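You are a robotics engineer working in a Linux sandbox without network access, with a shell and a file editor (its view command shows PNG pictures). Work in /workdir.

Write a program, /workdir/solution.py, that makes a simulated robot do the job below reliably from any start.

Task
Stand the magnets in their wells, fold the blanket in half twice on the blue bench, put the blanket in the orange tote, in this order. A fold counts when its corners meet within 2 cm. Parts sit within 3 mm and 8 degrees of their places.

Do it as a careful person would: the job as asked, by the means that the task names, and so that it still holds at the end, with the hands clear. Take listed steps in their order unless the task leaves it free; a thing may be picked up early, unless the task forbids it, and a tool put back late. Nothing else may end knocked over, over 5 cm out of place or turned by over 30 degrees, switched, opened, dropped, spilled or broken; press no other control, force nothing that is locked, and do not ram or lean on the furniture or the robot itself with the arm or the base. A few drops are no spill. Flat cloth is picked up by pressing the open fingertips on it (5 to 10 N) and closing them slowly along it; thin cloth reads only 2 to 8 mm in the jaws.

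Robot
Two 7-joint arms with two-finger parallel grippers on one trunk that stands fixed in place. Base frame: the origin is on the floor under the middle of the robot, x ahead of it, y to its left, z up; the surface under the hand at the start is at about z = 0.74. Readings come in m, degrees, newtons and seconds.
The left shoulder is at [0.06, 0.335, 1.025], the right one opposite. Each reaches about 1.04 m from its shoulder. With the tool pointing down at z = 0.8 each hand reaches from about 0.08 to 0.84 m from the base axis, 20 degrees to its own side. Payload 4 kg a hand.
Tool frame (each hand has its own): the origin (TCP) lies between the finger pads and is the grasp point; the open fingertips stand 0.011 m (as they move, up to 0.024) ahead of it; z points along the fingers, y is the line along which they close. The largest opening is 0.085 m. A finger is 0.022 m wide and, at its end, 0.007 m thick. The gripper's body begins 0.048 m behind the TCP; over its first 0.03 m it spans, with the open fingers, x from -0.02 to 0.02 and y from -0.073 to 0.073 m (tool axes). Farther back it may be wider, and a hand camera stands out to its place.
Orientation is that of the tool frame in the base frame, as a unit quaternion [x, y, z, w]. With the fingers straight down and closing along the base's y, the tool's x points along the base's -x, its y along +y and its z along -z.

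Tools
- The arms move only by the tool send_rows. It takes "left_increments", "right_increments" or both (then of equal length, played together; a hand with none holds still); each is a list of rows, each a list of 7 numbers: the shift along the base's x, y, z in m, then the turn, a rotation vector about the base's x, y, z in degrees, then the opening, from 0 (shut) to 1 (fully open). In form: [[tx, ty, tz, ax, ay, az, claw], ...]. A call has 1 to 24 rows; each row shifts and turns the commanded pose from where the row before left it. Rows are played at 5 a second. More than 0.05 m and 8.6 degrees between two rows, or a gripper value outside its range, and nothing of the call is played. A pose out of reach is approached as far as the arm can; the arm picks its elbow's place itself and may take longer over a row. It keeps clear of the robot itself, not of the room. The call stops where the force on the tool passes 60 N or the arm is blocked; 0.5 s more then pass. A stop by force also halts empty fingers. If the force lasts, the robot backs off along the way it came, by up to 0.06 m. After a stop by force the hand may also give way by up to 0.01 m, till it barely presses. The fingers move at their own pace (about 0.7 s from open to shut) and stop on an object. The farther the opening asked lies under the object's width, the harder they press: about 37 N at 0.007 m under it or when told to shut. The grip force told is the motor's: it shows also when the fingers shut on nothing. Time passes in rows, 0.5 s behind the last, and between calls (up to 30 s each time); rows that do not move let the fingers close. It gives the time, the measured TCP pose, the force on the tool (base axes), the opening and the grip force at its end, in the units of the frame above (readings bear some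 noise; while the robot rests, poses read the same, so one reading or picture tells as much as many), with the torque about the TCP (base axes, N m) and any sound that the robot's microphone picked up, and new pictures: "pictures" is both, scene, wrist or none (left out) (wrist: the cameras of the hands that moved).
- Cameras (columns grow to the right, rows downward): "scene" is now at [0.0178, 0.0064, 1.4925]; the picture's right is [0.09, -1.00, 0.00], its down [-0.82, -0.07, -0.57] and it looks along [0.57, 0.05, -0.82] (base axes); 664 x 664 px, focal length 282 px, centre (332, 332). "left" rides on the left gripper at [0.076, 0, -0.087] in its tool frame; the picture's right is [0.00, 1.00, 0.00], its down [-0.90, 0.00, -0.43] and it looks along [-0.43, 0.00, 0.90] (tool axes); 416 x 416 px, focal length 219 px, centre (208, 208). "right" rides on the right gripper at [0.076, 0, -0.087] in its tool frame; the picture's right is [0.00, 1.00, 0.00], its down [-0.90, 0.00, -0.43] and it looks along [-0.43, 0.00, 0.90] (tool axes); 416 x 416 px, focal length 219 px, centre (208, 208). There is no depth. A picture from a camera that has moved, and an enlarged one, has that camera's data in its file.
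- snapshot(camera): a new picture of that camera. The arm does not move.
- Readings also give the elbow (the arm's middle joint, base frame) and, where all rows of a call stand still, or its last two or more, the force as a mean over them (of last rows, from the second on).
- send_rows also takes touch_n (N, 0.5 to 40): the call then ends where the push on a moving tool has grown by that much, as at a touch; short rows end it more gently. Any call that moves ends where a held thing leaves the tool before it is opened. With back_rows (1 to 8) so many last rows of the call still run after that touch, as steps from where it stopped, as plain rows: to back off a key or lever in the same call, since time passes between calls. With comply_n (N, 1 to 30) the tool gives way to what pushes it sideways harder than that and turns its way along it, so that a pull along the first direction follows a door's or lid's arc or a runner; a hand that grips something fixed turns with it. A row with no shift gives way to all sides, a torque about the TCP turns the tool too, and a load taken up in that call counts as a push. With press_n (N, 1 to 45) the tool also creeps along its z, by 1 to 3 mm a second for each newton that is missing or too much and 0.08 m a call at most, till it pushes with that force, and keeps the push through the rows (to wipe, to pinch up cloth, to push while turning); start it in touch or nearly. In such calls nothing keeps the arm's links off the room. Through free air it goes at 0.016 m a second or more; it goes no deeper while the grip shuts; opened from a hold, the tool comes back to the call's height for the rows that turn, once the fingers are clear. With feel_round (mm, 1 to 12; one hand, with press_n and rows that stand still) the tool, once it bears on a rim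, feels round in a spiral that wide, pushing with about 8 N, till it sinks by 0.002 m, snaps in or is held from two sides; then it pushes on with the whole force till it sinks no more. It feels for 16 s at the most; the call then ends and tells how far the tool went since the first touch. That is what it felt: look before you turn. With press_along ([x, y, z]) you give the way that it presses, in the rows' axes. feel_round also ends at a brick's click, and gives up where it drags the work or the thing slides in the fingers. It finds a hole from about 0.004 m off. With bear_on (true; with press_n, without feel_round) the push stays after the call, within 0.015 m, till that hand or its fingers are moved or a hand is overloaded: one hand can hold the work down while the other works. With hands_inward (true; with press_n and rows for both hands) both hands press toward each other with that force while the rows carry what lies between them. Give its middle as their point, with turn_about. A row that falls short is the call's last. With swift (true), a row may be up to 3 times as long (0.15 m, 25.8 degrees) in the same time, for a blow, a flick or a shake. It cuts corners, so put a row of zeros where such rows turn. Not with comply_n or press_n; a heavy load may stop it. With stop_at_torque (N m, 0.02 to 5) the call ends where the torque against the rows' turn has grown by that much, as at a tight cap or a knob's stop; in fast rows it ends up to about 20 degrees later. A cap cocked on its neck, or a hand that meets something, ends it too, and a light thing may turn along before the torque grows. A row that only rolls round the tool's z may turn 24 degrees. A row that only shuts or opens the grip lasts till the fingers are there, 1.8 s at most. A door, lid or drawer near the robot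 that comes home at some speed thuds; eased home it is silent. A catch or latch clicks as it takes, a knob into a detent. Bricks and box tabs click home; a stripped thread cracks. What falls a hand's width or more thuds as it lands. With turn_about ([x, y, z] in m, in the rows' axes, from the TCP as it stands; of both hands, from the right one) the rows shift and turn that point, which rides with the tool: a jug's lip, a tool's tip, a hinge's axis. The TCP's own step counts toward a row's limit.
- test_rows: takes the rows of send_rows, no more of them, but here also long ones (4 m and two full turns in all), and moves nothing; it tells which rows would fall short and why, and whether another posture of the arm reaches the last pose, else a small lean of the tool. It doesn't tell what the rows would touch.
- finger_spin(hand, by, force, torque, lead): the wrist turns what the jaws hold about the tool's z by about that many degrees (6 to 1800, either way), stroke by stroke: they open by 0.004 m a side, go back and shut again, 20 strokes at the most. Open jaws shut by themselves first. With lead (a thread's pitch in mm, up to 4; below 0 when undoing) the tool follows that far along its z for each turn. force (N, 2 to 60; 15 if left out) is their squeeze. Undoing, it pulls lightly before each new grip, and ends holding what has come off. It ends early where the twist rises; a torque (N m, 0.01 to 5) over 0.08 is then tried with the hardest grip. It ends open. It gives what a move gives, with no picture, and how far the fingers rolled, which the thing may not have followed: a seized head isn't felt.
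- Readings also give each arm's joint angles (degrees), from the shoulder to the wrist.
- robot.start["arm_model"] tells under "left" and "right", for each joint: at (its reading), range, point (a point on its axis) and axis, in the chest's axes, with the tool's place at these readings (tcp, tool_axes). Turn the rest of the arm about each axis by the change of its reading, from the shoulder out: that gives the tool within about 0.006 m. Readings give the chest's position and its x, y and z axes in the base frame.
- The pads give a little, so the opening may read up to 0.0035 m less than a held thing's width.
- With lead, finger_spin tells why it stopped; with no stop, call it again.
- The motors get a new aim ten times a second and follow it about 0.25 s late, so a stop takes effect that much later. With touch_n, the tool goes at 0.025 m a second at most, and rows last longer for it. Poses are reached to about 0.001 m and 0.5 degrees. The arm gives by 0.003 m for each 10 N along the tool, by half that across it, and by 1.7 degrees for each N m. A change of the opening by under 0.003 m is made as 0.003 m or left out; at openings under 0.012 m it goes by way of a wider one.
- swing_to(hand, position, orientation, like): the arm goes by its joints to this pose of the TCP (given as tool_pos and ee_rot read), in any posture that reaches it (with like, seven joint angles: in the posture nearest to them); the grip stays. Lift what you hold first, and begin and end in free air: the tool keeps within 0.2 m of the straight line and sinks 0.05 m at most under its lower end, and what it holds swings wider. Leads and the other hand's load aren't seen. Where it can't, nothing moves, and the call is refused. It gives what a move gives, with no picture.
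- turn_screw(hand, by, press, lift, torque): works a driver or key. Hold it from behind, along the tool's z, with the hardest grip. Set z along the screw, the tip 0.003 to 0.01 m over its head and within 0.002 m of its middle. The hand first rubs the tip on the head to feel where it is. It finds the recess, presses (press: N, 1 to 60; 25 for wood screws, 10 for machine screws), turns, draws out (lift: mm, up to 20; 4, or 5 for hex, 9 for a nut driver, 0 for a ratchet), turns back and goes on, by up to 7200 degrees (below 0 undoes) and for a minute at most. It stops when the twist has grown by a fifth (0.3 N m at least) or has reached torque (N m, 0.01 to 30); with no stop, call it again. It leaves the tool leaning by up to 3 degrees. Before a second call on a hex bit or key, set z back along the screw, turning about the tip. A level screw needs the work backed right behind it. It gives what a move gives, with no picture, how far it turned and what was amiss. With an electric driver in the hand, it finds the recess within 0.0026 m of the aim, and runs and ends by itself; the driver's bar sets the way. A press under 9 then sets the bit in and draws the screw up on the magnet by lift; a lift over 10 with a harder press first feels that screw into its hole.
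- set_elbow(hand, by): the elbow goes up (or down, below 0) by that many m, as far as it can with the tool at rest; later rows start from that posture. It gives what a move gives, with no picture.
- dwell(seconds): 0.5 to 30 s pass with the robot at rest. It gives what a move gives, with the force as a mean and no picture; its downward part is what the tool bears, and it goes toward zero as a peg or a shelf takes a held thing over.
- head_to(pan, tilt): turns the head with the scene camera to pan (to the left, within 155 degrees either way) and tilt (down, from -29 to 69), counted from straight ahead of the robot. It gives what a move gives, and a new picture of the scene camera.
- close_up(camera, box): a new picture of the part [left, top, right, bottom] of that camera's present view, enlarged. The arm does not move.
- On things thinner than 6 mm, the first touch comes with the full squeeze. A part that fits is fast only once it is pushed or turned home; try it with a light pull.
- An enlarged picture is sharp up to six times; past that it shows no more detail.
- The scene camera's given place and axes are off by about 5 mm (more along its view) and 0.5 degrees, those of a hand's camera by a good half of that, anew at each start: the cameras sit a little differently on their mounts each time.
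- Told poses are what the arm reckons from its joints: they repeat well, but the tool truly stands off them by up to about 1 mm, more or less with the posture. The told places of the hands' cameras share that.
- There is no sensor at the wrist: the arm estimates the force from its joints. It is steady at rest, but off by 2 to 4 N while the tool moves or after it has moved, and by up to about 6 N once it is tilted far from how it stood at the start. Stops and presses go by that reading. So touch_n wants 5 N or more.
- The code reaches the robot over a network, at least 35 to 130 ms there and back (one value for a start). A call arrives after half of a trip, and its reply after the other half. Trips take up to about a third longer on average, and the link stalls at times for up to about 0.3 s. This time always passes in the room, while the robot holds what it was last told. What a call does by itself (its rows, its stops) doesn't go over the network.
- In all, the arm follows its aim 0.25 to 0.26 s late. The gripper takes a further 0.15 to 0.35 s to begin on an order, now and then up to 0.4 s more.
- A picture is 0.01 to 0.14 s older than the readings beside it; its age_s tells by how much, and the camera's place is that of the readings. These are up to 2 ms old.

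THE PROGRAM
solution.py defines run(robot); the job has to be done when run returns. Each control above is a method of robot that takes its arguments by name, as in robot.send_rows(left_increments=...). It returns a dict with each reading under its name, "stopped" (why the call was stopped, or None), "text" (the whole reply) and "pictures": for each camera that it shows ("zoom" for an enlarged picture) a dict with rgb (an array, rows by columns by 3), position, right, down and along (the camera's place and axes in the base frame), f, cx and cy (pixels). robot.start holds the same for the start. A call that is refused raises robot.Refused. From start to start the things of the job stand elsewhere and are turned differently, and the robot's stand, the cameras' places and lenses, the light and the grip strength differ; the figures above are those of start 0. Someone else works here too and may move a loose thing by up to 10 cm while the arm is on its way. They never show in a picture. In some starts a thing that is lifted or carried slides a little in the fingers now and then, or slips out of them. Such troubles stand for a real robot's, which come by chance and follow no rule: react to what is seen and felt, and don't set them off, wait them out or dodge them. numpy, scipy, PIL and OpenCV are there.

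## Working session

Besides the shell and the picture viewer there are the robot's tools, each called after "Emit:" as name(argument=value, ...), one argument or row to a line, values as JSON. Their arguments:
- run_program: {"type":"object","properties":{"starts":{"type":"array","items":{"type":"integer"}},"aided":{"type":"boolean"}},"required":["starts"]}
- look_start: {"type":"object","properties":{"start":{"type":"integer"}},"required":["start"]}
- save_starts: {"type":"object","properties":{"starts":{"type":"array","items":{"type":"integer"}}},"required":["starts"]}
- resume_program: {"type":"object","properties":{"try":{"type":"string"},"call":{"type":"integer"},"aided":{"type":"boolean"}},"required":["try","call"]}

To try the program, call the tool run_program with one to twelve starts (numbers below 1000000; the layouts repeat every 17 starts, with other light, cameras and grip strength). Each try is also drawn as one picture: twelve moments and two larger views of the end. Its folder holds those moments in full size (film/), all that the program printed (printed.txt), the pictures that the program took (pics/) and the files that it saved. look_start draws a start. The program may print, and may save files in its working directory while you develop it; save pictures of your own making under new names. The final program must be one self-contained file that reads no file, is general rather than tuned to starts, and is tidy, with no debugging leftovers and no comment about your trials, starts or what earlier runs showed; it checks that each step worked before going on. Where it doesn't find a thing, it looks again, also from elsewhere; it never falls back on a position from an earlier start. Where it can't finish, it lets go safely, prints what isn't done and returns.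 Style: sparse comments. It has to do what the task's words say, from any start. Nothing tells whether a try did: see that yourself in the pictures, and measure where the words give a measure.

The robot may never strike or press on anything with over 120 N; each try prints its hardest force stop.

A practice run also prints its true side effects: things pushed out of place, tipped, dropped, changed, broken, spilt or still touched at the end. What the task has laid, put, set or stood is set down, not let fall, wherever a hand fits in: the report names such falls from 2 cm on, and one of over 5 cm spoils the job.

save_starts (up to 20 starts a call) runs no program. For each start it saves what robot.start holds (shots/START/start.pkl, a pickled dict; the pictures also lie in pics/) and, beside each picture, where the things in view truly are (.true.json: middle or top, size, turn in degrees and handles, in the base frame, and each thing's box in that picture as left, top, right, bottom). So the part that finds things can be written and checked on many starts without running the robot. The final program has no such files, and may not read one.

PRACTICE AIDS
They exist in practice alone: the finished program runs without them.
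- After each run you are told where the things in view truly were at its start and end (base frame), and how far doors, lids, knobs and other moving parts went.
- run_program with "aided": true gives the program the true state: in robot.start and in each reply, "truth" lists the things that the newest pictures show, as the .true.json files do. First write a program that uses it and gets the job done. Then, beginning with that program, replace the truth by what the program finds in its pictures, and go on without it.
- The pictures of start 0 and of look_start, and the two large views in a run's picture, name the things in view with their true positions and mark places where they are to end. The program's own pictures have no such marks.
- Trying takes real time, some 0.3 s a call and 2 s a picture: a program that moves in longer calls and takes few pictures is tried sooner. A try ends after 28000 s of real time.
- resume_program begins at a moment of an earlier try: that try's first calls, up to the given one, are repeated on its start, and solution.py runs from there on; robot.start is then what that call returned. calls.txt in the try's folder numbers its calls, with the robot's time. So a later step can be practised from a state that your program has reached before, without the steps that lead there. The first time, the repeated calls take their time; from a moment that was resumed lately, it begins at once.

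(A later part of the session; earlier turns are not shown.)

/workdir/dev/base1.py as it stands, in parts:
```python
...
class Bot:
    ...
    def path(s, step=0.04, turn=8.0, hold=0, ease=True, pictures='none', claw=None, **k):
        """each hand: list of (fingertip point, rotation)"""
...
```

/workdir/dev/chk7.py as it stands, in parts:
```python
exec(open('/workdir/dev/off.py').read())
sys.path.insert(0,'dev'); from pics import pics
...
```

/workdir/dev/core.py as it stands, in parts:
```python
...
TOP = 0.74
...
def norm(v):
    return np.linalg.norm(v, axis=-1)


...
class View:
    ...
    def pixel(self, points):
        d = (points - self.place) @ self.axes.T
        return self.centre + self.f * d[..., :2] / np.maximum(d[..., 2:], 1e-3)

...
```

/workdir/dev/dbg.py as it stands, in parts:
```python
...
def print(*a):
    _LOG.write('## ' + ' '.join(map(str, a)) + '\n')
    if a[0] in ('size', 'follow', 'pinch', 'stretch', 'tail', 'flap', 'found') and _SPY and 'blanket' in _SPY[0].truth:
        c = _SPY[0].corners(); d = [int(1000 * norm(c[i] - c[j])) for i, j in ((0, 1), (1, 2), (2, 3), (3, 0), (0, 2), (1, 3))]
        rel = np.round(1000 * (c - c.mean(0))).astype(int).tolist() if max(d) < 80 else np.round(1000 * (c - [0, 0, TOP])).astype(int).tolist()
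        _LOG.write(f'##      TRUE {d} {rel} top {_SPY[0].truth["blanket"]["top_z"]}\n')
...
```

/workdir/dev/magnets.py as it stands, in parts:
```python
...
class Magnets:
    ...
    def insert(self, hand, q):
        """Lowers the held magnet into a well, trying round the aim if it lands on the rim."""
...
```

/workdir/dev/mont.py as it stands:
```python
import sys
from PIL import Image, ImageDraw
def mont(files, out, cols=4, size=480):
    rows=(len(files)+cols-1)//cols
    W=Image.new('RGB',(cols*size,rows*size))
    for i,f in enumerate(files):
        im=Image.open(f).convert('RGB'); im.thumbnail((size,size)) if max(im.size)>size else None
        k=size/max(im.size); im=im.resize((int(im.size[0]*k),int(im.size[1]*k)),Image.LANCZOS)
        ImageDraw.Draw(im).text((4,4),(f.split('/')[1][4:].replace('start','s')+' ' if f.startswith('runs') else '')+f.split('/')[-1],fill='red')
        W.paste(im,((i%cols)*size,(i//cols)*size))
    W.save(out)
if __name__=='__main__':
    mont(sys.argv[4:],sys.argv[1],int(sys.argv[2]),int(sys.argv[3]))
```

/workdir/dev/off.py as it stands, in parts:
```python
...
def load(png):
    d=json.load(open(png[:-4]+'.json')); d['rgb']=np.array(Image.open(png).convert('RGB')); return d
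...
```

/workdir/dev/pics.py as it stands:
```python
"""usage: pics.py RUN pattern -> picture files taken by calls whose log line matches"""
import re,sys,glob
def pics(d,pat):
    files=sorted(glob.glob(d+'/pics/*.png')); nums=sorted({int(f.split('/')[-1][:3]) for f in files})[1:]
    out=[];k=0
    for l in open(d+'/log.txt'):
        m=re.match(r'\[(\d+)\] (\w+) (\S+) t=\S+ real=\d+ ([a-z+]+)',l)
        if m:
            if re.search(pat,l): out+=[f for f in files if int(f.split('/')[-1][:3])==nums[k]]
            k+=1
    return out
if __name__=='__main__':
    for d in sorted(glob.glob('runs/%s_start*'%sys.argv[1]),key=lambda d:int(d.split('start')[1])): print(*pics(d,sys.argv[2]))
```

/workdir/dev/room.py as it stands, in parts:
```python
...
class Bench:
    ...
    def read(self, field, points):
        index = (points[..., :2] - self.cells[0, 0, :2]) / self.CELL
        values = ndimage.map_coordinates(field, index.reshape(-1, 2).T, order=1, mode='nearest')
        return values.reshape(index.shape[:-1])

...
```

```bash
cd /workdir && cat > dev/tr.py <<'E'
import re,sys,glob,numpy as np
np.set_printoptions(linewidth=200)
def trace(d, first='STAGE half'):
    L=open(d+'/log.txt').read().split('\n')
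    idx=[i for i,l in enumerate(L) if first in l]
    if not idx: return []
    out=[];who=None
    for l in L[idx[-1]:]:
        m=re.match(r'\[(\d+)\] (\w+) (\S+) t=(\S+)',l)
        if m: who=(int(m[1]),m[3],m[4])
        m=re.match(r'\s+c (\[\[.*\]\]) open',l)
        if m: out.append((who,np.array(eval(m[1]))*1000-[0,0,740]))
    return out
if __name__=='__main__':
  for s in sys.argv[2:]:
    T=trace('runs/%s_start%s'%(sys.argv[1],s)); print('==',s)
    c=T[0][1]; r=[0,3] if c[0,1]<c[1,1] else [1,2]; l=[1,2] if r==[0,3] else [0,3]
    if c[r[0],2]+c[l[0],2]>c[r[1],2]+c[l[1],2]: r=r[::-1]; l=l[::-1]
    f=lambda v:'%4d%4d%4d'%tuple(np.round(v))
    for who,c in T:
        print('%3d %-28s lowL%s | upL-lowL%s | upR-lowR%s | lowR-lowL%s | max %d'%(who[0],who[1][:28],f(c[l[0]]),f(c[l[1]]-c[l[0]]),f(c[r[1]]-c[r[0]]),f(c[r[0]]-c[l[0]]),max(np.linalg.norm(a-b) for a in c for b in c)))
E
python3 dev/tr.py 082 69 70 71 73 | cut -c1-135
```

```text
== 69
138 gather<take_half<fold_again< lowL 385 380   7 | upL-lowL   0   6  -2 | upR-lowR  14  21   2 | lowR-lowL  -5-353  -6 | max 359
139 lift<take_half<fold_again<fo lowL 386 379   7 | upL-lowL   0   7  -2 | upR-lowR  15  21   2 | lowR-lowL  -7-353  -6 | max 360
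140 lift<take_half<fold_again<fo lowL 386 378   7 | upL-lowL   1   6  -2 | upR-lowR  15  21   2 | lowR-lowL  -6-354  -6 | max 360
141 take_half<fold_again<fold_an lowL 387 377   7 | upL-lowL   1   6  -2 | upR-lowR  15  21   2 | lowR-lowL  -7-353  -6 | max 359
144 take_half<fold_again<fold_an lowL 388 378   7 | upL-lowL   1   6  -2 | upR-lowR  15  20   3 | lowR-lowL -15-352  -5 | max 358
145 take_half<fold_again<fold_an lowL 388 378   7 | upL-lowL   1   6  -3 | upR-lowR  14  18 -12 | lowR-lowL -16-344  19 | max 351
146 take_half<fold_again<fold_an lowL 388 378   7 | upL-lowL   1   6  -3 | upR-lowR  15  16 -14 | lowR-lowL -16-344  19 | max 351
147 take_half<fold_again<fold_an lowL 390 379   7 | upL-lowL   1   6  -2 | upR-lowR  15  17 -14 | lowR-lowL -18-345  19 | max 352
148 through<turn_over<fold_again lowL 383 268   7 | upL-lowL   0   6  -2 | upR-lowR  19   0 -16 | lowR-lowL -17-175  95 | max 206
149 through<turn_over<fold_again lowL 383 268   7 | upL-lowL   0   6  -2 | upR-lowR  22   0 -13 | lowR-lowL -20-146  82 | max 174
150 through<turn_over<fold_again lowL 385 292   3 | upL-lowL   1   5  -2 | upR-lowR  15   1 -19 | lowR-lowL  -1 -28  29 | max 45
151 grip<sweep_off<smooth_tab<tu lowL 385 292   3 | upL-lowL   1   6  -2 | upR-lowR  15   1 -19 | lowR-lowL  -2 -28  29 | max 46
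153 turn_over<fold_again<fold_an lowL 384 292   3 | upL-lowL   2   6  -2 | upR-lowR  11 -35  -2 | lowR-lowL   3   8   6 | max 36
165 gather<take_packet<put_away< lowL 377 276   2 | upL-lowL   1   6  -1 | upR-lowR  17 -33   0 | lowR-lowL   1   9   5 | max 37
166 lift<take_packet<put_away<fo lowL 377 276   2 | upL-lowL   0   6  -1 | upR-lowR  17 -33   0 | lowR-lowL   1   9   5 | max 37
167 lift<take_packet<put_away<fo lowL 377 277   2 | upL-lowL   1   5  -1 | upR-lowR  16 -33  -1 | lowR-lowL   2   8   6 | max 36
168 put_away<fold_and_store      lowL 428-110   5 | upL-lowL   0   5  -4 | upR-lowR  17 -27  18 | lowR-lowL   3   5   6 | max 43
169 put_away<fold_and_store      lowL 422-197   7 | upL-lowL   2   8  -2 | upR-lowR  18 -31  -3 | lowR-lowL   1  -3   6 | max 45
170 grip<sweep_off<put_away<fold lowL 423-194   8 | upL-lowL   1   8  -2 | upR-lowR  17 -31  -4 | lowR-lowL   0  -4   6 | max 46
171 sweep_off<put_away<fold_and_ lowL 423-194   8 | upL-lowL   1   8  -2 | upR-lowR  16 -32  -4 | lowR-lowL   1  -3   6 | max 46
== 70
199 gather<take_half<fold_again< lowL 431 556   3 | upL-lowL   0  -1   2 | upR-lowR  -2  -1   2 | lowR-lowL   6-351  -2 | max 352
200 gather<take_half<fold_again< lowL 433 554   3 | upL-lowL   0  -2   2 | upR-lowR  -1  -1   2 | lowR-lowL   8-353  -2 | max 354
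201 lift<take_half<fold_again<fo lowL 433 554   3 | upL-lowL   0  -1   2 | upR-lowR  -1  -1   2 | lowR-lowL   7-352  -2 | max 353
202 lift<take_half<fold_again<fo lowL 433 554   3 | upL-lowL   1  -1   2 | upR-lowR  -1  -1   2 | lowR-lowL   5-352  -2 | max 353
203 take_half<fold_again<fold_an lowL 442 552   3 | upL-lowL   0  -1   2 | upR-lowR  -2  -1   2 | lowR-lowL  -7-353  -2 | max 354
206 take_half<fold_again<fold_an lowL 442 552   3 | upL-lowL   0  -1   2 | upR-lowR  -1  -1   2 | lowR-lowL -13-353  -2 | max 354
207 take_half<fold_again<fold_an lowL 442 552   3 | upL-lowL   0  -1   2 | upR-lowR   4  -3   5 | lowR-lowL -18-342  28 | max 346
208 take_half<fold_again<fold_an lowL 442 552   3 | upL-lowL  -1  -2   2 | upR-lowR   3  -3   3 | lowR-lowL -15-345  26 | max 349
209 take_half<fold_again<fold_an lowL 444 551   3 | upL-lowL   0  -1   2 | upR-lowR   3  -3   4 | lowR-lowL -17-344  26 | max 348
210 through<turn_over<fold_again lowL 437 284   3 | upL-lowL   0  -2   2 | upR-lowR   2   1   4 | lowR-lowL -17-184 100 | max 211
211 through<turn_over<fold_again lowL 438 283   3 | upL-lowL   0  -1   2 | upR-lowR   2   1   5 | lowR-lowL -19-135  90 | max 165
212 through<turn_over<fold_again lowL 441 293   3 | upL-lowL   0  -2   2 | upR-lowR   2   2   4 | lowR-lowL  -2 -44  34 | max 56
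213 grip<sweep_off<smooth_tab<tu lowL 441 293   3 | upL-lowL  -1  -2   2 | upR-lowR   3   1   4 | lowR-lowL  -3 -44  34 | max 57
214 sweep_off<smooth_tab<turn_ov lowL 441 294   3 | upL-lowL  -1  -2   2 | upR-lowR   3   2   4 | lowR-lowL  -2 -45  34 | max 57
215 turn_over<fold_again<fold_an lowL 441 294   2 | upL-lowL   0  -2   2 | upR-lowR   5  19 -13 | lowR-lowL  -6 -14  17 | max 23
222 gather<take_packet<put_away< lowL 441 294   2 | upL-lowL   0  -2   2 | upR-lowR   5  18 -13 | lowR-lowL  -6 -13  17 | max 22
223 gather<take_packet<put_away< lowL 441 294   2 | upL-lowL   0  -2   2 | upR-lowR   5  19 -13 | lowR-lowL  -6 -13  17 | max 23
224 gather<take_packet<put_away< lowL 437 279   1 | upL-lowL   0  -2   2 | upR-lowR   4  20  -9 | lowR-lowL  -6  -9  13 | max 22
225 lift<take_packet<put_away<fo lowL 437 280   1 | upL-lowL   0  -2   1 | upR-lowR   3  20  -8 | lowR-lowL  -6  -9  11 | max 21
226 lift<take_packet<put_away<fo lowL 436 279   1 | upL-lowL   0  -2   1 | upR-lowR   4  20  -7 | lowR-lowL  -6  -9  11 | max 21
227 put_away<fold_and_store      lowL 524   2   7 | upL-lowL   2 -19  -1 | upR-lowR   1  25   1 | lowR-lowL  -2 -30   2 | max 30
228 put_away<fold_and_store      lowL 524   2   7 | upL-lowL   1 -18  -1 | upR-lowR   1  25   1 | lowR-lowL  -2 -29   2 | max 29
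229 grip<sweep_off<put_away<fold lowL 524   3   7 | upL-lowL   1 -18   0 | upR-lowR   1  25   1 | lowR-lowL  -3 -29   2 | max 29
230 sweep_off<put_away<fold_and_ lowL 524   4   7 | upL-lowL   1 -18   0 | upR-lowR   2  24   1 | lowR-lowL  -3 -29   2 | max 29
== 71
188 gather<take_half<fold_again< lowL 430 473   1 | upL-lowL   1  -1  14 | upR-lowR  -1   2   2 | lowR-lowL   4-356   0 | max 356
189 lift<take_half<fold_again<fo lowL 436 471   1 | upL-lowL   1  -1  13 | upR-lowR  -1   2   2 | lowR-lowL  -5-356   0 | max 356
192 drop_half<fold_again<fold_an lowL 436 472   1 | upL-lowL   1  -1  13 | upR-lowR   0   2   2 | lowR-lowL  -9-354   0 | max 354
193 grip<sweep_off<smooth_tab<dr lowL 436 472   1 | upL-lowL   1  -1  13 | upR-lowR  -1   2   3 | lowR-lowL  -9-354   0 | max 354
194 sweep_off<smooth_tab<drop_ha lowL 431 458   1 | upL-lowL   1  -1  13 | upR-lowR  13   0   3 | lowR-lowL  30-352   0 | max 354
200 gather<take_half<fold_again< lowL 432 457   1 | upL-lowL   1  -2  13 | upR-lowR  13  -1   3 | lowR-lowL  30-352   0 | max 355
201 lift<take_half<fold_again<fo lowL 437 455   1 | upL-lowL   0  -2  13 | upR-lowR  12   0   3 | lowR-lowL  26-353   0 | max 355
202 lift<take_half<fold_again<fo lowL 437 455   1 | upL-lowL   1  -1  13 | upR-lowR  13  -1   3 | lowR-lowL  23-351   0 | max 353
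203 take_half<fold_again<fold_an lowL 437 455   1 | upL-lowL   1  -2  13 | upR-lowR  13  -1   3 | lowR-lowL  21-352   0 | max 354
206 take_half<fold_again<fold_an lowL 440 457   1 | upL-lowL   0  -2  13 | upR-lowR  21  -2   6 | lowR-lowL   3-353   0 | max 355
207 take_half<fold_again<fold_an lowL 441 459   1 | upL-lowL   0  -2  13 | upR-lowR  24   4  22 | lowR-lowL  -2-351   7 | max 351
208 take_half<fold_again<fold_an lowL 441 459   1 | upL-lowL   0  -2  13 | upR-lowR  24   3  20 | lowR-lowL  -2-351   8 | max 351
210 through<turn_over<fold_again lowL 452 226   1 | upL-lowL   0  -4  13 | upR-lowR  17  11  20 | lowR-lowL  10-201  80 | max 216
211 through<turn_over<fold_again lowL 452 225   1 | upL-lowL   0  -4  13 | upR-lowR  16  17  17 | lowR-lowL   5-156  71 | max 171
212 through<turn_over<fold_again lowL 452 229   1 | upL-lowL  -2  -4   9 | upR-lowR  19  15  13 | lowR-lowL  -7 -38  20 | max 43
213 grip<sweep_off<smooth_tab<tu lowL 452 229   1 | upL-lowL  -2  -4   9 | upR-lowR  19  16  13 | lowR-lowL  -7 -39  20 | max 44
214 sweep_off<smooth_tab<turn_ov lowL 452 230   1 | upL-lowL  -2  -4   9 | upR-lowR  16  17   4 | lowR-lowL   0 -39  30 | max 49
215 turn_over<fold_again<fold_an lowL 451 228   1 | upL-lowL  -1  -3   7 | upR-lowR  21  24 -14 | lowR-lowL -11 -10  17 | max 34
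223 gather<take_packet<put_away< lowL 451 228   1 | upL-lowL  -2  -3   7 | upR-lowR  21  24 -14 | lowR-lowL -11 -10  17 | max 34
224 gather<take_packet<put_away< lowL 451 228   1 | upL-lowL  -1  -3   7 | upR-lowR  21  24 -14 | lowR-lowL -11 -10  17 | max 34
225 gather<take_packet<put_away< lowL 452 221   1 | upL-lowL  -1  -2   4 | upR-lowR  20  23  -6 | lowR-lowL -12  -7   7 | max 31
226 lift<take_packet<put_away<fo lowL 450 225   1 | upL-lowL  -2  -3   4 | upR-lowR  20  22  -8 | lowR-lowL -12  -7   9 | max 30
227 lift<take_packet<put_away<fo lowL 448 230   1 | upL-lowL  -2  -3   5 | upR-lowR  20  20  -8 | lowR-lowL -12  -5  10 | max 29
228 put_away<fold_and_store      lowL 532 -69   5 | upL-lowL  -1   2   5 | upR-lowR  24  29  -1 | lowR-lowL -12 -16   4 | max 37
229 put_away<fold_and_store      lowL 532 -68   5 | upL-lowL   0   1   5 | upR-lowR  24  28   0 | lowR-lowL -12 -16   4 | max 36
230 grip<sweep_off<put_away<fold lowL 532 -68   5 | upL-lowL   0   2   5 | upR-lowR  25  28   0 | lowR-lowL -13 -15   4 | max 37
== 73
164 gather<take_half<fold_again< lowL 414 375   1 | upL-lowL  -1  -3   2 | upR-lowR  -2  -3   1 | lowR-lowL   3-356   0 | max 359
165 lift<take_half<fold_again<fo lowL 416 375   1 | upL-lowL  -1  -3   2 | upR-lowR  -2  -3   1 | lowR-lowL   0-357   0 | max 360
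168 drop_half<fold_again<fold_an lowL 416 375   1 | upL-lowL  -1  -3   2 | upR-lowR  -2  -3   1 | lowR-lowL  -2-356   0 | max 359
170 sweep_off<smooth_tab<drop_ha lowL 411 365   1 | upL-lowL  -1  -3   2 | upR-lowR   1  -5   1 | lowR-lowL  33-354   0 | max 360
176 gather<take_half<fold_again< lowL 415 355   1 | upL-lowL  -1  -3   2 | upR-lowR   3  -6   1 | lowR-lowL  39-352   0 | max 360
177 lift<take_half<fold_again<fo lowL 416 355   1 | upL-lowL  -2  -5   1 | upR-lowR   4  -8   0 | lowR-lowL  38-352   1 | max 362
178 lift<take_half<fold_again<fo lowL 417 354   1 | upL-lowL  -1  -4   1 | upR-lowR   4  -7   0 | lowR-lowL  36-352   1 | max 361
179 take_half<fold_again<fold_an lowL 421 354   1 | upL-lowL  -2  -4   1 | upR-lowR   4  -8   1 | lowR-lowL  25-353   0 | max 362
180 take_half<fold_again<fold_an lowL 421 354   1 | upL-lowL  -1  -4   1 | upR-lowR   4  -8   1 | lowR-lowL  24-353   0 | max 362
182 take_half<fold_again<fold_an lowL 422 354   1 | upL-lowL  -2  -4   1 | upR-lowR   4  -8   1 | lowR-lowL  20-353   2 | max 361
183 take_half<fold_again<fold_an lowL 422 354   1 | upL-lowL  -2  -4   1 | upR-lowR   8 -11   5 | lowR-lowL  17-341  29 | max 354
184 take_half<fold_again<fold_an lowL 422 354   2 | upL-lowL  -2  -5   0 | upR-lowR   8  -7   9 | lowR-lowL  18-346  24 | max 355
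185 take_half<fold_again<fold_an lowL 424 353   2 | upL-lowL  -2  -5   0 | upR-lowR   9  -7   8 | lowR-lowL  15-344  25 | max 353
186 through<turn_over<fold_again lowL 428 240   2 | upL-lowL  -1  -5   0 | upR-lowR   7   2  12 | lowR-lowL  -4-174 101 | max 205
187 through<turn_over<fold_again lowL 428 240   2 | upL-lowL  -1  -5   0 | upR-lowR   5   2  13 | lowR-lowL -10-145  87 | max 174
188 through<turn_over<fold_again lowL 436 267   3 | upL-lowL  -1  -5   0 | upR-lowR   8   3  11 | lowR-lowL -12 -52  29 | max 63
190 sweep_off<smooth_tab<turn_ov lowL 442 268   2 | upL-lowL  -1  -6   0 | upR-lowR  11   3  10 | lowR-lowL -10 -53  32 | max 65
191 turn_over<fold_again<fold_an lowL 444 269   1 | upL-lowL  -2  -5   1 | upR-lowR  11  18   4 | lowR-lowL   1 -10   3 | max 21
200 gather<take_packet<put_away< lowL 444 262   1 | upL-lowL  -2  -5   1 | upR-lowR  10  18   3 | lowR-lowL   1 -10   3 | max 20
201 lift<take_packet<put_away<fo lowL 443 263   1 | upL-lowL  -1  -6   1 | upR-lowR   9  18   3 | lowR-lowL   2 -10   3 | max 20
202 lift<take_packet<put_away<fo lowL 443 264   1 | upL-lowL  -2  -5   1 | upR-lowR   8  19   3 | lowR-lowL   3 -11   3 | max 20
203 put_away<fold_and_store      lowL 469-114   5 | upL-lowL  -2  -7  10 | upR-lowR   5  17 -21 | lowR-lowL  10 -15  30 | max 35
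204 put_away<fold_and_store      lowL 463-188   6 | upL-lowL  -2 -12   0 | upR-lowR   5  25   2 | lowR-lowL   9 -30   3 | max 31
205 grip<sweep_off<put_away<fold lowL 463-186   6 | upL-lowL  -2 -12   0 | upR-lowR   6  25   3 | lowR-lowL   8 -29   3 | max 30
206 sweep_off<put_away<fold_and_ lowL 463-186   6 | upL-lowL  -2 -12   0 | upR-lowR   6  24   3 | lowR-lowL   8 -29   3 | max 30
```

```bash
cd /workdir && python3 dev/tr.py 082 75 77 80 82 83 | cut -c1-135
```

```text
== 75
207 gather<take_half<fold_again< lowL 409 195   1 | upL-lowL   0   4   2 | upR-lowR   0   3  10 | lowR-lowL  -4-356   0 | max 360
208 lift<take_half<fold_again<fo lowL 410 195   1 | upL-lowL   0   4   2 | upR-lowR  -1   4  10 | lowR-lowL  -6-357   0 | max 361
209 lift<take_half<fold_again<fo lowL 411 195   1 | upL-lowL   0   4   2 | upR-lowR   1   4  11 | lowR-lowL  -8-357   0 | max 361
210 take_half<fold_again<fold_an lowL 412 195   1 | upL-lowL   0   4   2 | upR-lowR   0   4  11 | lowR-lowL  -9-357   0 | max 361
213 take_half<fold_again<fold_an lowL 412 195   1 | upL-lowL   1   4   2 | upR-lowR   0   4  10 | lowR-lowL -15-356   0 | max 360
214 take_half<fold_again<fold_an lowL 413 195   1 | upL-lowL   0   4   3 | upR-lowR   5  10  11 | lowR-lowL -18-346  29 | max 351
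215 take_half<fold_again<fold_an lowL 412 195   1 | upL-lowL   0   3   2 | upR-lowR   3   1   1 | lowR-lowL -15-346  29 | max 350
216 take_half<fold_again<fold_an lowL 414 194   1 | upL-lowL   0   4   2 | upR-lowR   3   1   0 | lowR-lowL -17-345  30 | max 350
217 through<turn_over<fold_again lowL 409 176   1 | upL-lowL  -1   4   2 | upR-lowR   2   1  -1 | lowR-lowL -17-139 107 | max 178
218 through<turn_over<fold_again lowL 409 176   1 | upL-lowL  -1   4   2 | upR-lowR   2   1  -1 | lowR-lowL -20-113  94 | max 150
219 through<turn_over<fold_again lowL 411 192   1 | upL-lowL  -1   4   1 | upR-lowR   2   1  -2 | lowR-lowL  -3 -37  37 | max 54
221 sweep_off<smooth_tab<turn_ov lowL 410 192   1 | upL-lowL   0   4   1 | upR-lowR  -2   1  -1 | lowR-lowL   1 -37  36 | max 53
222 turn_over<fold_again<fold_an lowL 410 192   1 | upL-lowL   0   5   1 | upR-lowR  -5   3 -13 | lowR-lowL   2  -3  16 | max 17
234 gather<take_packet<put_away< lowL 411 190   1 | upL-lowL  -1   5   1 | upR-lowR  -5   2 -11 | lowR-lowL   1  -3  14 | max 15
235 lift<take_packet<put_away<fo lowL 411 190   1 | upL-lowL  -1   5   1 | upR-lowR  -5   2 -11 | lowR-lowL   1  -3  13 | max 14
236 lift<take_packet<put_away<fo lowL 410 195   1 | upL-lowL   0   4   1 | upR-lowR  -3   2  -9 | lowR-lowL   0  -3  11 | max 12
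237 put_away<fold_and_store      lowL 417-234   1 | upL-lowL  -2   5   1 | upR-lowR  -3   3  -3 | lowR-lowL   1 -10   9 | max 17
238 put_away<fold_and_store      lowL 410-386   5 | upL-lowL  -2   2   2 | upR-lowR   0   7  -7 | lowR-lowL   0 -22  14 | max 26
239 grip<sweep_off<put_away<fold lowL 410-385   5 | upL-lowL  -2   2   3 | upR-lowR   0   7  -8 | lowR-lowL   1 -22  16 | max 27
240 sweep_off<put_away<fold_and_ lowL 410-385   5 | upL-lowL  -2   2   3 | upR-lowR  -1   7  -7 | lowR-lowL   2 -21  16 | max 26
== 77
162 gather<take_half<fold_again< lowL 370 100   3 | upL-lowL  -1   5   0 | upR-lowR   2   6   8 | lowR-lowL -11-354  -2 | max 359
163 lift<take_half<fold_again<fo lowL 371 100   3 | upL-lowL  -1   5   0 | upR-lowR   2   6   8 | lowR-lowL -16-353  -2 | max 358
164 lift<take_half<fold_again<fo lowL 371 100   3 | upL-lowL  -1   5   0 | upR-lowR   2   5   8 | lowR-lowL -17-352  -2 | max 357
165 take_half<fold_again<fold_an lowL 373 100   3 | upL-lowL  -1   5   0 | upR-lowR   3   6   8 | lowR-lowL -25-353  -2 | max 358
166 take_half<fold_again<fold_an lowL 373 100   3 | upL-lowL  -1   5   0 | upR-lowR   4   5   8 | lowR-lowL -24-353  -2 | max 358
167 take_half<fold_again<fold_an lowL 373 100   3 | upL-lowL  -1   5   0 | upR-lowR  16  33  48 | lowR-lowL -25-353  -2 | max 358
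168 take_half<fold_again<fold_an lowL 375 101   3 | upL-lowL  -1   5   0 | upR-lowR  16   5  13 | lowR-lowL -41-348  -2 | max 355
169 take_half<fold_again<fold_an lowL 375 106   2 | upL-lowL  -1   5   1 | upR-lowR  20   6   8 | lowR-lowL -42-347  17 | max 354
170 take_half<fold_again<fold_an lowL 375 106   2 | upL-lowL  -1   5   1 | upR-lowR  19   6   5 | lowR-lowL -42-349  15 | max 356
171 take_half<fold_again<fold_an lowL 375 106   2 | upL-lowL   0   5   1 | upR-lowR  19   6   6 | lowR-lowL -42-349  15 | max 356
172 through<turn_over<fold_again lowL 372  99   2 | upL-lowL  -1   5   0 | upR-lowR  19   5   2 | lowR-lowL -31-168  90 | max 197
173 through<turn_over<fold_again lowL 372  99   2 | upL-lowL  -1   5   0 | upR-lowR  19   8   3 | lowR-lowL -32-141  75 | max 167
174 through<turn_over<fold_again lowL 375 105   1 | upL-lowL  -1   6   2 | upR-lowR  20   8   1 | lowR-lowL -14 -29  19 | max 41
175 grip<sweep_off<smooth_tab<tu lowL 373 105   1 | upL-lowL  -1   6   2 | upR-lowR  20   7   1 | lowR-lowL -13 -28  19 | max 39
176 sweep_off<smooth_tab<turn_ov lowL 374 105   1 | upL-lowL  -1   6   2 | upR-lowR  20   7   1 | lowR-lowL -14 -28  19 | max 40
177 turn_over<fold_again<fold_an lowL 373 105   2 | upL-lowL  -1   6   0 | upR-lowR  20   5  -5 | lowR-lowL -11  -9  15 | max 23
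184 gather<take_packet<put_away< lowL 373 105   2 | upL-lowL  -1   6   0 | upR-lowR  20   4  -5 | lowR-lowL -11  -8  15 | max 22
185 gather<take_packet<put_away< lowL 373 105   2 | upL-lowL  -1   5   0 | upR-lowR  20   5  -5 | lowR-lowL -11  -9  15 | max 22
186 gather<take_packet<put_away< lowL 372 106   2 | upL-lowL  -1   6   0 | upR-lowR  21   6  -5 | lowR-lowL -10  -9  15 | max 23
187 lift<take_packet<put_away<fo lowL 372 108   2 | upL-lowL  -1   6   0 | upR-lowR  21   6  -5 | lowR-lowL -10  -9  15 | max 23
188 lift<take_packet<put_away<fo lowL 372 104   1 | upL-lowL  -1   5   1 | upR-lowR  18   5  -4 | lowR-lowL  -5  -8  14 | max 19
189 put_away<fold_and_store      lowL 387-316   1 | upL-lowL  -1   5   1 | upR-lowR  18   8  -2 | lowR-lowL  -5 -10   7 | max 19
190 put_away<fold_and_store      lowL 385-430   5 | upL-lowL  -3  -4   1 | upR-lowR  20   8  -1 | lowR-lowL  -6 -19   9 | max 21
192 sweep_off<put_away<fold_and_ lowL 385-430   5 | upL-lowL  -3  -4   2 | upR-lowR  20   8  -1 | lowR-lowL  -6 -19   9 | max 21
== 80
169 gather<take_half<fold_again< lowL 393 356   4 | upL-lowL   1   1   2 | upR-lowR -10 -11   5 | lowR-lowL  16-341   8 | max 353
170 gather<take_half<fold_again< lowL 401 348   4 | upL-lowL   0   0   2 | upR-lowR -10 -10   5 | lowR-lowL  15-342   9 | max 352
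171 lift<take_half<fold_again<fo lowL 401 348   4 | upL-lowL   0   0   2 | upR-lowR -10 -10   5 | lowR-lowL  14-342   9 | max 352
172 lift<take_half<fold_again<fo lowL 401 348   4 | upL-lowL   0   0   2 | upR-lowR -10 -10   5 | lowR-lowL  13-342   9 | max 352
173 take_half<fold_again<fold_an lowL 401 348   4 | upL-lowL   1   1   2 | upR-lowR -10 -10   5 | lowR-lowL  12-342   9 | max 353
176 take_half<fold_again<fold_an lowL 402 348   4 | upL-lowL   0   1   2 | upR-lowR -11  -9   5 | lowR-lowL   3-339  10 | max 349
177 take_half<fold_again<fold_an lowL 402 349   5 | upL-lowL   1   0   1 | upR-lowR  -9  -4  12 | lowR-lowL   6-326  27 | max 332
178 take_half<fold_again<fold_an lowL 402 349   5 | upL-lowL   1   0   2 | upR-lowR -11 -11  10 | lowR-lowL   8-332  16 | max 343
179 take_half<fold_again<fold_an lowL 404 350   4 | upL-lowL   1   0   2 | upR-lowR -11 -11  10 | lowR-lowL   6-333  17 | max 345
180 through<turn_over<fold_again lowL 391 258   4 | upL-lowL   1   1   2 | upR-lowR -14   1   9 | lowR-lowL  12-154  95 | max 185
181 through<turn_over<fold_again lowL 391 258   4 | upL-lowL   1   1   2 | upR-lowR -16   1   7 | lowR-lowL  11-129  85 | max 157
182 through<turn_over<fold_again lowL 390 271   1 | upL-lowL   0   0   7 | upR-lowR -12  -1  11 | lowR-lowL  14 -20  24 | max 40
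183 grip<sweep_off<smooth_tab<tu lowL 389 271   1 | upL-lowL   0   0   8 | upR-lowR -12  -1  12 | lowR-lowL  14 -20  23 | max 40
184 sweep_off<smooth_tab<turn_ov lowL 388 271   1 | upL-lowL   0   0   8 | upR-lowR -12  -1  12 | lowR-lowL  14 -20  23 | max 40
185 turn_over<fold_again<fold_an lowL 388 272   2 | upL-lowL   0   1   2 | upR-lowR -14  14   2 | lowR-lowL  12   1   5 | max 19
197 gather<take_packet<put_away< lowL 383 266   2 | upL-lowL   0   1   2 | upR-lowR -16  13   0 | lowR-lowL  12   2   5 | max 20
198 lift<take_packet<put_away<fo lowL 381 268   2 | upL-lowL   0   0   2 | upR-lowR -16  12   0 | lowR-lowL  12   2   5 | max 20
199 lift<take_packet<put_away<fo lowL 381 271   2 | upL-lowL   0   1   2 | upR-lowR -17  13   1 | lowR-lowL  14   2   5 | max 21
200 put_away<fold_and_store      lowL 435 -98   2 | upL-lowL   0   1   2 | upR-lowR -17  15  -4 | lowR-lowL  16   0   5 | max 23
201 put_away<fold_and_store      lowL 428-188   6 | upL-lowL  -1   0   2 | upR-lowR -20  15   0 | lowR-lowL  19  -2   5 | max 25
202 grip<sweep_off<put_away<fold lowL 428-187   6 | upL-lowL  -1   1   2 | upR-lowR -20  16   0 | lowR-lowL  19  -2   5 | max 25
== 82
150 gather<take_half<fold_again< lowL 454 431   1 | upL-lowL  -3  -5   1 | upR-lowR  -6  -6   2 | lowR-lowL   7-354   2 | max 360
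151 lift<take_half<fold_again<fo lowL 455 429   1 | upL-lowL  -3  -5   1 | upR-lowR  -4  -8   2 | lowR-lowL   6-353   3 | max 361
152 lift<take_half<fold_again<fo lowL 455 429   1 | upL-lowL  -3  -5   1 | upR-lowR  -3  -8   2 | lowR-lowL   3-352   3 | max 360
153 take_half<fold_again<fold_an lowL 455 429   1 | upL-lowL  -3  -5   1 | upR-lowR  -3  -9   1 | lowR-lowL   1-351   3 | max 360
155 take_half<fold_again<fold_an lowL 455 429   1 | upL-lowL  -3  -5   1 | upR-lowR  -2  -9   1 | lowR-lowL   1-351   2 | max 360
156 take_half<fold_again<fold_an lowL 458 430   1 | upL-lowL  -3  -5   1 | upR-lowR   6 -12  10 | lowR-lowL -21-347   6 | max 359
157 take_half<fold_again<fold_an lowL 459 431   1 | upL-lowL  -3  -5   1 | upR-lowR  16 -18  15 | lowR-lowL -30-335  21 | max 355
158 take_half<fold_again<fold_an lowL 459 431   1 | upL-lowL  -3  -5   1 | upR-lowR  16 -21  10 | lowR-lowL -30-333  24 | max 355
159 take_half<fold_again<fold_an lowL 459 431   1 | upL-lowL  -3  -5   1 | upR-lowR  17 -21  10 | lowR-lowL -31-333  24 | max 355
160 through<turn_over<fold_again lowL 458 232   1 | upL-lowL  -4  -7   1 | upR-lowR   2  -8  26 | lowR-lowL  -9-181  79 | max 216
161 through<turn_over<fold_again lowL 458 229   1 | upL-lowL  -3  -7   1 | upR-lowR  -1  -8  27 | lowR-lowL  -8-136  64 | max 170
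162 through<turn_over<fold_again lowL 457 229   1 | upL-lowL  -3  -7   2 | upR-lowR  12  -4  23 | lowR-lowL   1 -28  17 | max 52
163 grip<sweep_off<smooth_tab<tu lowL 457 229   1 | upL-lowL  -3  -7   2 | upR-lowR  13  -4  23 | lowR-lowL   1 -28  17 | max 53
164 sweep_off<smooth_tab<turn_ov lowL 457 228   1 | upL-lowL  -4  -7   2 | upR-lowR  13  -4  23 | lowR-lowL   1 -27  17 | max 52
165 turn_over<fold_again<fold_an lowL 456 228   1 | upL-lowL  -3  -7   1 | upR-lowR  13  28   2 | lowR-lowL  -1 -19  10 | max 30
177 gather<take_packet<put_away< lowL 454 225   1 | upL-lowL  -2  -7   1 | upR-lowR  10  29   2 | lowR-lowL   0 -19   9 | max 30
178 lift<take_packet<put_away<fo lowL 454 225   1 | upL-lowL  -2  -7   1 | upR-lowR   9  31   2 | lowR-lowL   1 -20   9 | max 32
179 lift<take_packet<put_away<fo lowL 455 227   1 | upL-lowL  -3  -7   1 | upR-lowR   4  31   3 | lowR-lowL   6 -21   8 | max 31
180 put_away<fold_and_store      lowL 541-102  11 | upL-lowL  -5 -18  -4 | upR-lowR   4  36   0 | lowR-lowL   3 -42   0 | max 42
181 put_away<fold_and_store      lowL 542-105   5 | upL-lowL  -6 -20   1 | upR-lowR   6  35   1 | lowR-lowL   0 -43   5 | max 43
182 grip<sweep_off<put_away<fold lowL 542-104   5 | upL-lowL  -6 -20   1 | upR-lowR   6  36   1 | lowR-lowL   1 -44   5 | max 44
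183 sweep_off<put_away<fold_and_ lowL 542-104   5 | upL-lowL  -6 -20   1 | upR-lowR   7  36   1 | lowR-lowL   0 -44   5 | max 44
== 83
279 gather<take_half<fold_again< lowL 452 380   1 | upL-lowL  -6   5   7 | upR-lowR   2  11  14 | lowR-lowL -11-354   0 | max 359
280 lift<take_half<fold_again<fo lowL 454 380   1 | upL-lowL  -5   6   7 | upR-lowR   3  11  14 | lowR-lowL -19-353   0 | max 359
281 lift<take_half<fold_again<fo lowL 456 380   1 | upL-lowL  -5   5   7 | upR-lowR   3  11  14 | lowR-lowL -23-353   0 | max 358
282 take_half<fold_again<fold_an lowL 457 380   1 | upL-lowL  -5   5   7 | upR-lowR   3  11  14 | lowR-lowL -24-354   0 | max 359
283 take_half<fold_again<fold_an lowL 457 379   1 | upL-lowL  -5   6   7 | upR-lowR   3  11  14 | lowR-lowL -24-353   0 | max 359
285 take_half<fold_again<fold_an lowL 459 379   1 | upL-lowL  -5   6   7 | upR-lowR   3  11  14 | lowR-lowL -33-351   0 | max 358
286 take_half<fold_again<fold_an lowL 459 379   1 | upL-lowL  -5   6   7 | upR-lowR   3  17  10 | lowR-lowL -36-344  18 | max 351
287 take_half<fold_again<fold_an lowL 459 379   1 | upL-lowL  -5   7   7 | upR-lowR  10  19  14 | lowR-lowL -37-345  17 | max 353
288 take_half<fold_again<fold_an lowL 460 380   1 | upL-lowL  -5   6   7 | upR-lowR  10  20  15 | lowR-lowL -37-347  16 | max 354
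289 through<turn_over<fold_again lowL 467 232   1 | upL-lowL  -6   5   7 | upR-lowR   3  24  -6 | lowR-lowL -28-184  90 | max 207
290 through<turn_over<fold_again lowL 467 232   1 | upL-lowL  -6   5   7 | upR-lowR   4  23  -5 | lowR-lowL -27-149  74 | max 169
291 through<turn_over<fold_again lowL 469 242   1 | upL-lowL  -6   4   9 | upR-lowR -12  28 -12 | lowR-lowL  13 -37  28 | max 49
293 sweep_off<smooth_tab<turn_ov lowL 470 242   1 | upL-lowL  -6   4   9 | upR-lowR -13  28 -12 | lowR-lowL  13 -37  28 | max 49
294 turn_over<fold_again<fold_an lowL 469 241   1 | upL-lowL  -6   5   0 | upR-lowR   1   0 -13 | lowR-lowL  -8  -2  15 | max 17
```

```bash
cd /workdir && for f in $(ls dev/t[0-9]*.py | sort -V); do echo "$f: $(grep -E '^\s*(def |#|""")' $f | cut -c1-90 | tr -s ' ' | tr '\n' ';' | cut -c1-260)"; done; ls runs | sed 's/_start.*//' | uniq -c | awk '{printf "%s:%s ", $2,$1}'; ls *.md notes* 2>/dev/null
```

```text
dev/t1.py: def run(robot):;
dev/t2.py: def run(robot):;
dev/t3.py: def run(robot):;
dev/t4.py: def trial(b, arms, robot, opening, press, lift, tilts, n=10, inset=0.024):; # smooth: press the shut fingers on either side and drag outward;def run(robot):;
dev/t5.py: def run(robot):;
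dev/t6.py: def run(robot):; def cs():;
dev/t7.py: def run(robot):; def pairs(P, g, mirrored):; def fold(f, width, length, P):; def poses(g):;
dev/t8.py: def run(robot):; def pairs(g, mirrored):;
dev/t9.py: def run(robot):; def state(name):;
dev/t10.py: def run(robot):; def state(name):;
dev/t11.py: def run(robot):; def state(name, g):; def poses(g): return {h: pose(g(0, SIDE[h] * w), 90 + g.az, t, 15 * (h == 'left'));
dev/t12.py: def run(robot):;
dev/t13.py: def run(robot):;
dev/t14.py: def run(robot):;
dev/t15.py: def run(robot):; def poses(g): return {h: pose(g(0, SIDE[h] * w), 0, t, k) for h, t, k in zip(HANDS;
dev/t16.py: def run(robot):; def st(name, g):; def poses(g): return {h: pose(g(0, SIDE[h] * w), 0, t) for h, t in zip(HANDS, O['t;
dev/t17.py: def run(robot):; def st(name, g):; def poses(g):;
dev/t18.py: def run(robot):; def show(name):;
dev/t19.py: def run(robot):; def st(name):; def poses(y, up):;
dev/t20.py: def run(robot):;
dev/t21.py: def true_corners(robot):;def xpinch(robot, b, poses, opening, press, slow=0.007, lift=0.002, ahead=None):; def rep(name):;def run(robot):;
dev/t22.py: def xpinch(robot, b, poses, opening, press, ahead):; def rep(name):;def run(robot):;
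dev/t23.py: def head_zoom(arms, p, half=0.06):;def grips_(arms): return [(arms.gap(h), arms.now[h + '_grasp_force']) for h in HANDS];def run(robot):; def go(stations, bank, **k):;
dev/t24.py: def head_zoom(arms, p, r=45):;def grips_(arms): return [(arms.gap(h), arms.now[h + '_grasp_force']) for h in HANDS];def run(robot):; def poses(s, bank=0, tilt=0):; def go(stations, bank, tilt=0, **k):;
dev/t25.py: def grips_(arms): return [(arms.gap(h), arms.now[h + '_grasp_force']) for h in HANDS];def back(opening): return 0.0134 * (opening / STROKE) ** 2.7;def run(robot):; def poses(s, bank=0, tilt=0):; def rep(name):; def stroke(grips, wide, narrow, above):; def go(s
dev/t26.py: def grips_(arms): return [(arms.gap(h), arms.now[h + '_grasp_force']) for h in HANDS];def back(opening): return 0.0134 * (opening / STROKE) ** 2.7;def run(robot):; def poses(s, bank=0, tilt=0):; def go(stations, bank, tilt=0, **k):;
dev/t27.py: def grips_(arms): return [(arms.gap(h), arms.now[h + '_grasp_force']) for h in HANDS];def back(opening): return 0.0134 * (opening / STROKE) ** 2.7;def run(robot):; def poses(s, bank=0, tilt=0):; def go(stations, bank, tilt=0, **k):; def rep(name):;
dev/t28.py: def run(robot):;
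dev/t29.py: def run(robot):; def pts(far):; def report(name, t0):;
dev/t30.py: def _m(self, f, length, width, z=TOP + 0.002):; def insp(points, z=TOP + 0.002):;def run(robot):;
dev/t31.py: def run(robot):;
dev/t32.py: def posed(p, y, z):;def scoop(point, az, tilt, bank, opening, roll=0):;def slide(arms, poses, openings, step=0.012):; """like glide with changing opening for the right hand""";def run(robot):; def both(k, p, az, up, lean, yaw=90, slack=0.0):; def along(f, left
dev/t33.py: def run(robot):;
002:1 003:1 004:4 005:4 006:8 007:6 008:1 009:1 010:1 011:1 012:1 013:1 014:1 015:1 016:1 017:1 018:1 019:1 020:1 021:1 022:1 023:1 024:1 025:1 026:1 027:1 028:1 029:1 030:1 031:1 032:1 033:1 034:1 035:1 036:1 037:1 038:4 039:6 040:1 041:1 042:1 043:1 044:1 045:1 046:1 047:1 048:1 049:1 050:1 051:1 052:1 053:1 054:1 055:1 056:1 057:1 058:1 059:1 060:8 061:12 062:12 063:1 064:1 065:1 066:12 067:12 068:12 069:1 070:1 071:1 072:1 073:1 074:1 075:1 076:1 077:1 078:1 079:1 080:1 081:1 082:12 
```

```bash
cd /workdir && python3 dev/mont.py v/a.png 4 400 $(for s in 69 80 83 77 75 71 82 70; do python3 - <<E
import sys; sys.path.insert(0,'dev')
from pics import pics
print(pics('runs/082_start$s','overlook<inspect<insp<measure<_m')[0])
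E
done)
```

```text
Traceback (most recent call last):
  File "<stdin>", line 3, in <module>
IndexError: list index out of range
Traceback (most recent call last):
  File "<stdin>", line 3, in <module>
IndexError: list index out of range
Traceback (most recent call last):
  File "<stdin>", line 3, in <module>
IndexError: list index out of range
Traceback (most recent call last):
  File "<stdin>", line 3, in <module>
IndexError: list index out of range
Traceback (most recent call last):
  File "<stdin>", line 3, in <module>
IndexError: list index out of range
Traceback (most recent call last):
  File "<stdin>", line 3, in <module>
IndexError: list index out of range
Traceback (most recent call last):
  File "<stdin>", line 3, in <module>
IndexError: list index out of range
Traceback (most recent call last):
  File "<stdin>", line 3, in <module>
IndexError: list index out of range
Traceback (most recent call last):
AttributeError: '_idat' object has no attribute 'fileno'

During handling of the above exception, another exception occurred:

Traceback (most recent call last):
  File "/workdir/dev/mont.py", line 13, in <module>
    mont(sys.argv[4:],sys.argv[1],int(sys.argv[2]),int(sys.argv[3]))
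    ~~~~^^^^^^^^^^^^^^^^^^^^^^^^^^^^^^^^^^^^^^^^^^^^^^^^^^^^^^^^^^^^
  File "/workdir/dev/mont.py", line 11, in mont
    W.save(out)
    ~~~~~~^^^^^
ValueError: cannot write empty image
```

View /workdir/v/a.png

```bash
cd /workdir && grep -E '^\[' runs/082_start69/log.txt | grep -E 'real=[0-9]+ [a-z]' | sed -n '28,80p' | cut -c1-110; python3 dev/mont.py v/a.png 4 400 $(for s in 69 80 83 77 75 71 82 70; do python3 - <<E
import sys; sys.path.insert(0,'dev')
from pics import pics
print(pics('runs/082_start$s','overlook<inspect<insp')[0])
E
done)
```

```text
[75] snapshot look<survey_bench t=None real=261 left
[76] send_rows reach<view_at<overlook<inspect<find t=160.9 real=267 right+left | l [0.6102 0.1733 1.0999] F[-0
[85] send_rows view_from<peek<take_tail<lay_roughly<unfold t=186.1 real=397 right | r [0.5386 0.0901 0.9944] F
[96] send_rows view_from<peek<take_flap<lay_roughly<unfold t=219.1 real=597 right | r [0.4019 0.062  0.9955] F
[109] send_rows reach<view_at<overlook<inspect<find t=254.2 real=823 right+left | l [0.4709 0.1263 1.1694] F[-
[123] send_rows reach<view_at<overlook<inspect<find t=290.1 real=1004 right+left | l [0.5116 0.1401 1.2047] F[
[124] send_rows reach<refine<fold_once<fold_and_store t=293.7 real=1010 right+left | l [0.6781 0.2707 0.94  ] 
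[134] send_rows reach<view_at<overlook<inspect<insp t=322.7 real=1150 right+left | l [0.4538 0.205  1.0304] F[
[147] send_rows take_half<fold_again<fold_and_store t=348.7 real=1307 left | l [0.4891 0.0565 0.8405] F[-0.4, 
[149] send_rows through<turn_over<fold_again<fold_and_store t=356.7 real=1363 right+left | l [0.5301 0.1212 0.
[158] send_rows reach<view_at<overlook<survey_tote<put_away t=386.2 real=1468 right | r [ 0.4832 -0.2768  1.13
[159] send_rows reach<view_at<overlook<inspect<insp t=389.8 real=1473 right | r [0.4881 0.1623 0.9952] F[3.4, 
[160] close_up enlarge<insp<measure<_m<check_packet t=None real=1474 zoom
[161] close_up enlarge<insp<measure<_m<check_packet t=None real=1475 zoom
[172] send_rows reach<view_at<overlook<inspect<insp t=415.4 real=1647 right | r [ 0.5169 -0.2866  0.9635] F[2.
[173] close_up enlarge<insp<measure<_m<check_packet t=None real=1648 zoom
[174] close_up enlarge<insp<measure<_m<check_packet t=None real=1649 zoom
[175] send_rows reach<view_at<overlook<survey_tote<survey t=417.7 real=1652 right | r [ 0.4835 -0.2773  1.1315
[176] close_up enlarge<survey<check t=None real=1654 zoom
```

View /workdir/v/a.png

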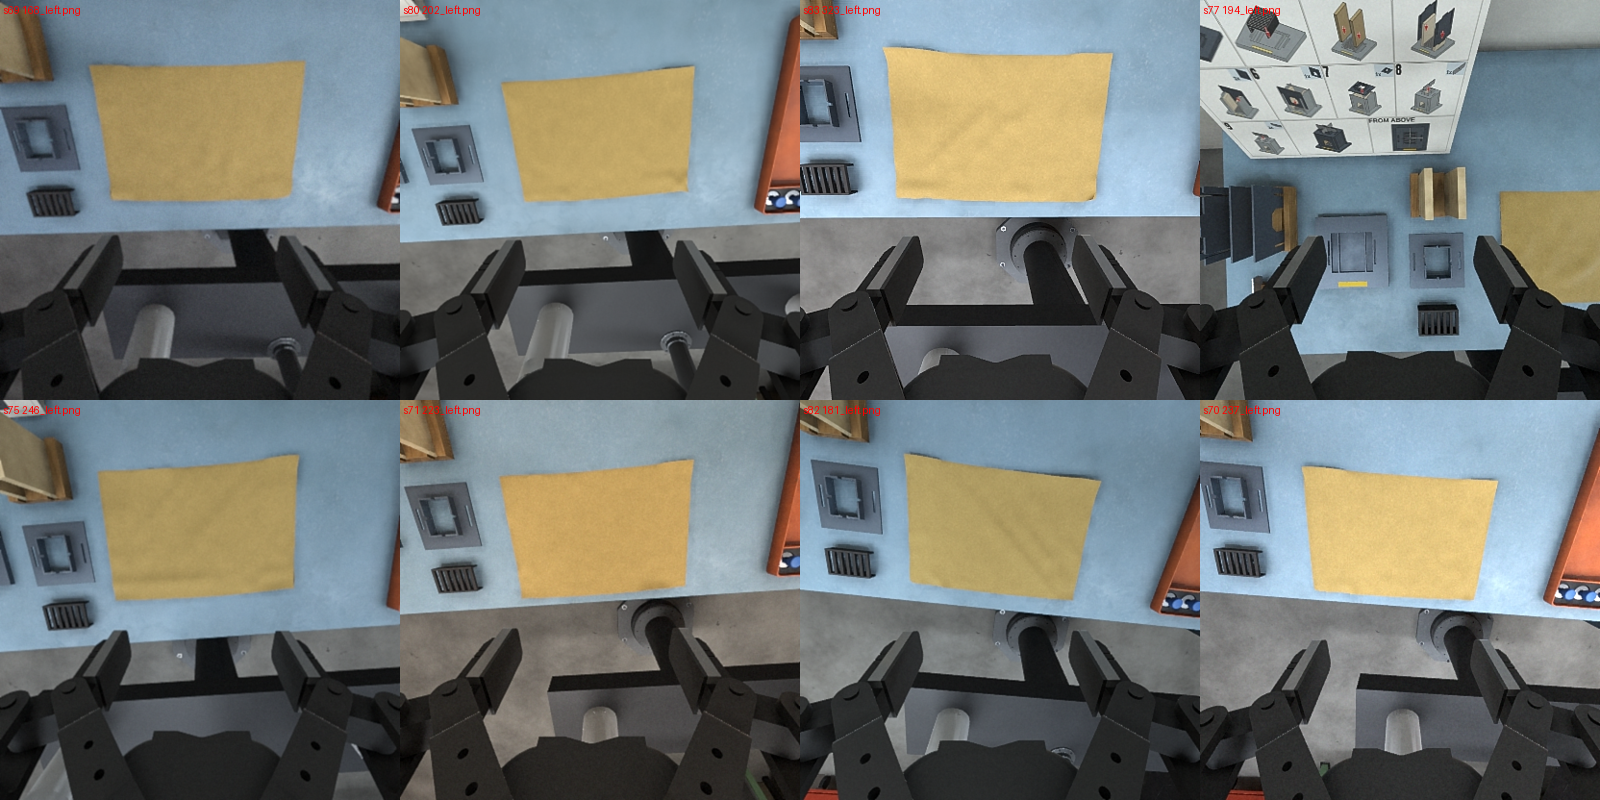

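```bash
cd /workdir && python3 - <<'E'
exec(open('/workdir/dev/off.py').read())
sys.path.insert(0,'dev'); from pics import pics
from tr import trace
import re
rows=[[],[],[],[]]
for k,s in enumerate((69,70,71,73,75,77,80,82)):
    d=f'runs/082_start{s}'
    fs=pics(d,'enlarge<insp')
    T=trace(d)
    bench=[c for w,c in T if w[1].startswith('turn_over')][-1]; fin=T[-1][1]
    for j,(f,c) in enumerate(((fs[0],bench),(fs[-2],fin))):
        p=load(f); v=View(p); c=c/1000+[0,0,TOP]
        px=v.pixel(c); m=px.mean(0).astype(int); R=int(v.f*0.05/norm(c.mean(0)-v.place))
        im=cv2.copyMakeBorder(v.rgb,200,200,200,200,cv2.BORDER_CONSTANT)[200+m[1]-R:200+m[1]+R,200+m[0]-R:200+m[0]+R]
        im=cv2.resize(im,(400,400),interpolation=cv2.INTER_CUBIC).copy()
        for q,z in zip(px,np.argsort(np.argsort(c[:,2]))):
            u=((q-m+R+0.5)*200/R).astype(int); cv2.circle(im,tuple(map(int,u)),4,[(0,0,255),(0,160,0),(255,0,255),(255,0,0)][z],1)
        cv2.putText(im,f'{s} {R}',(5,20),0,0.6,(255,0,0),2)
        rows[2*(k//4)+j].append(im)
Image.fromarray(np.vstack([np.hstack(r) for r in rows])).save('v/a.png')
E
```

```text
(no output)
```

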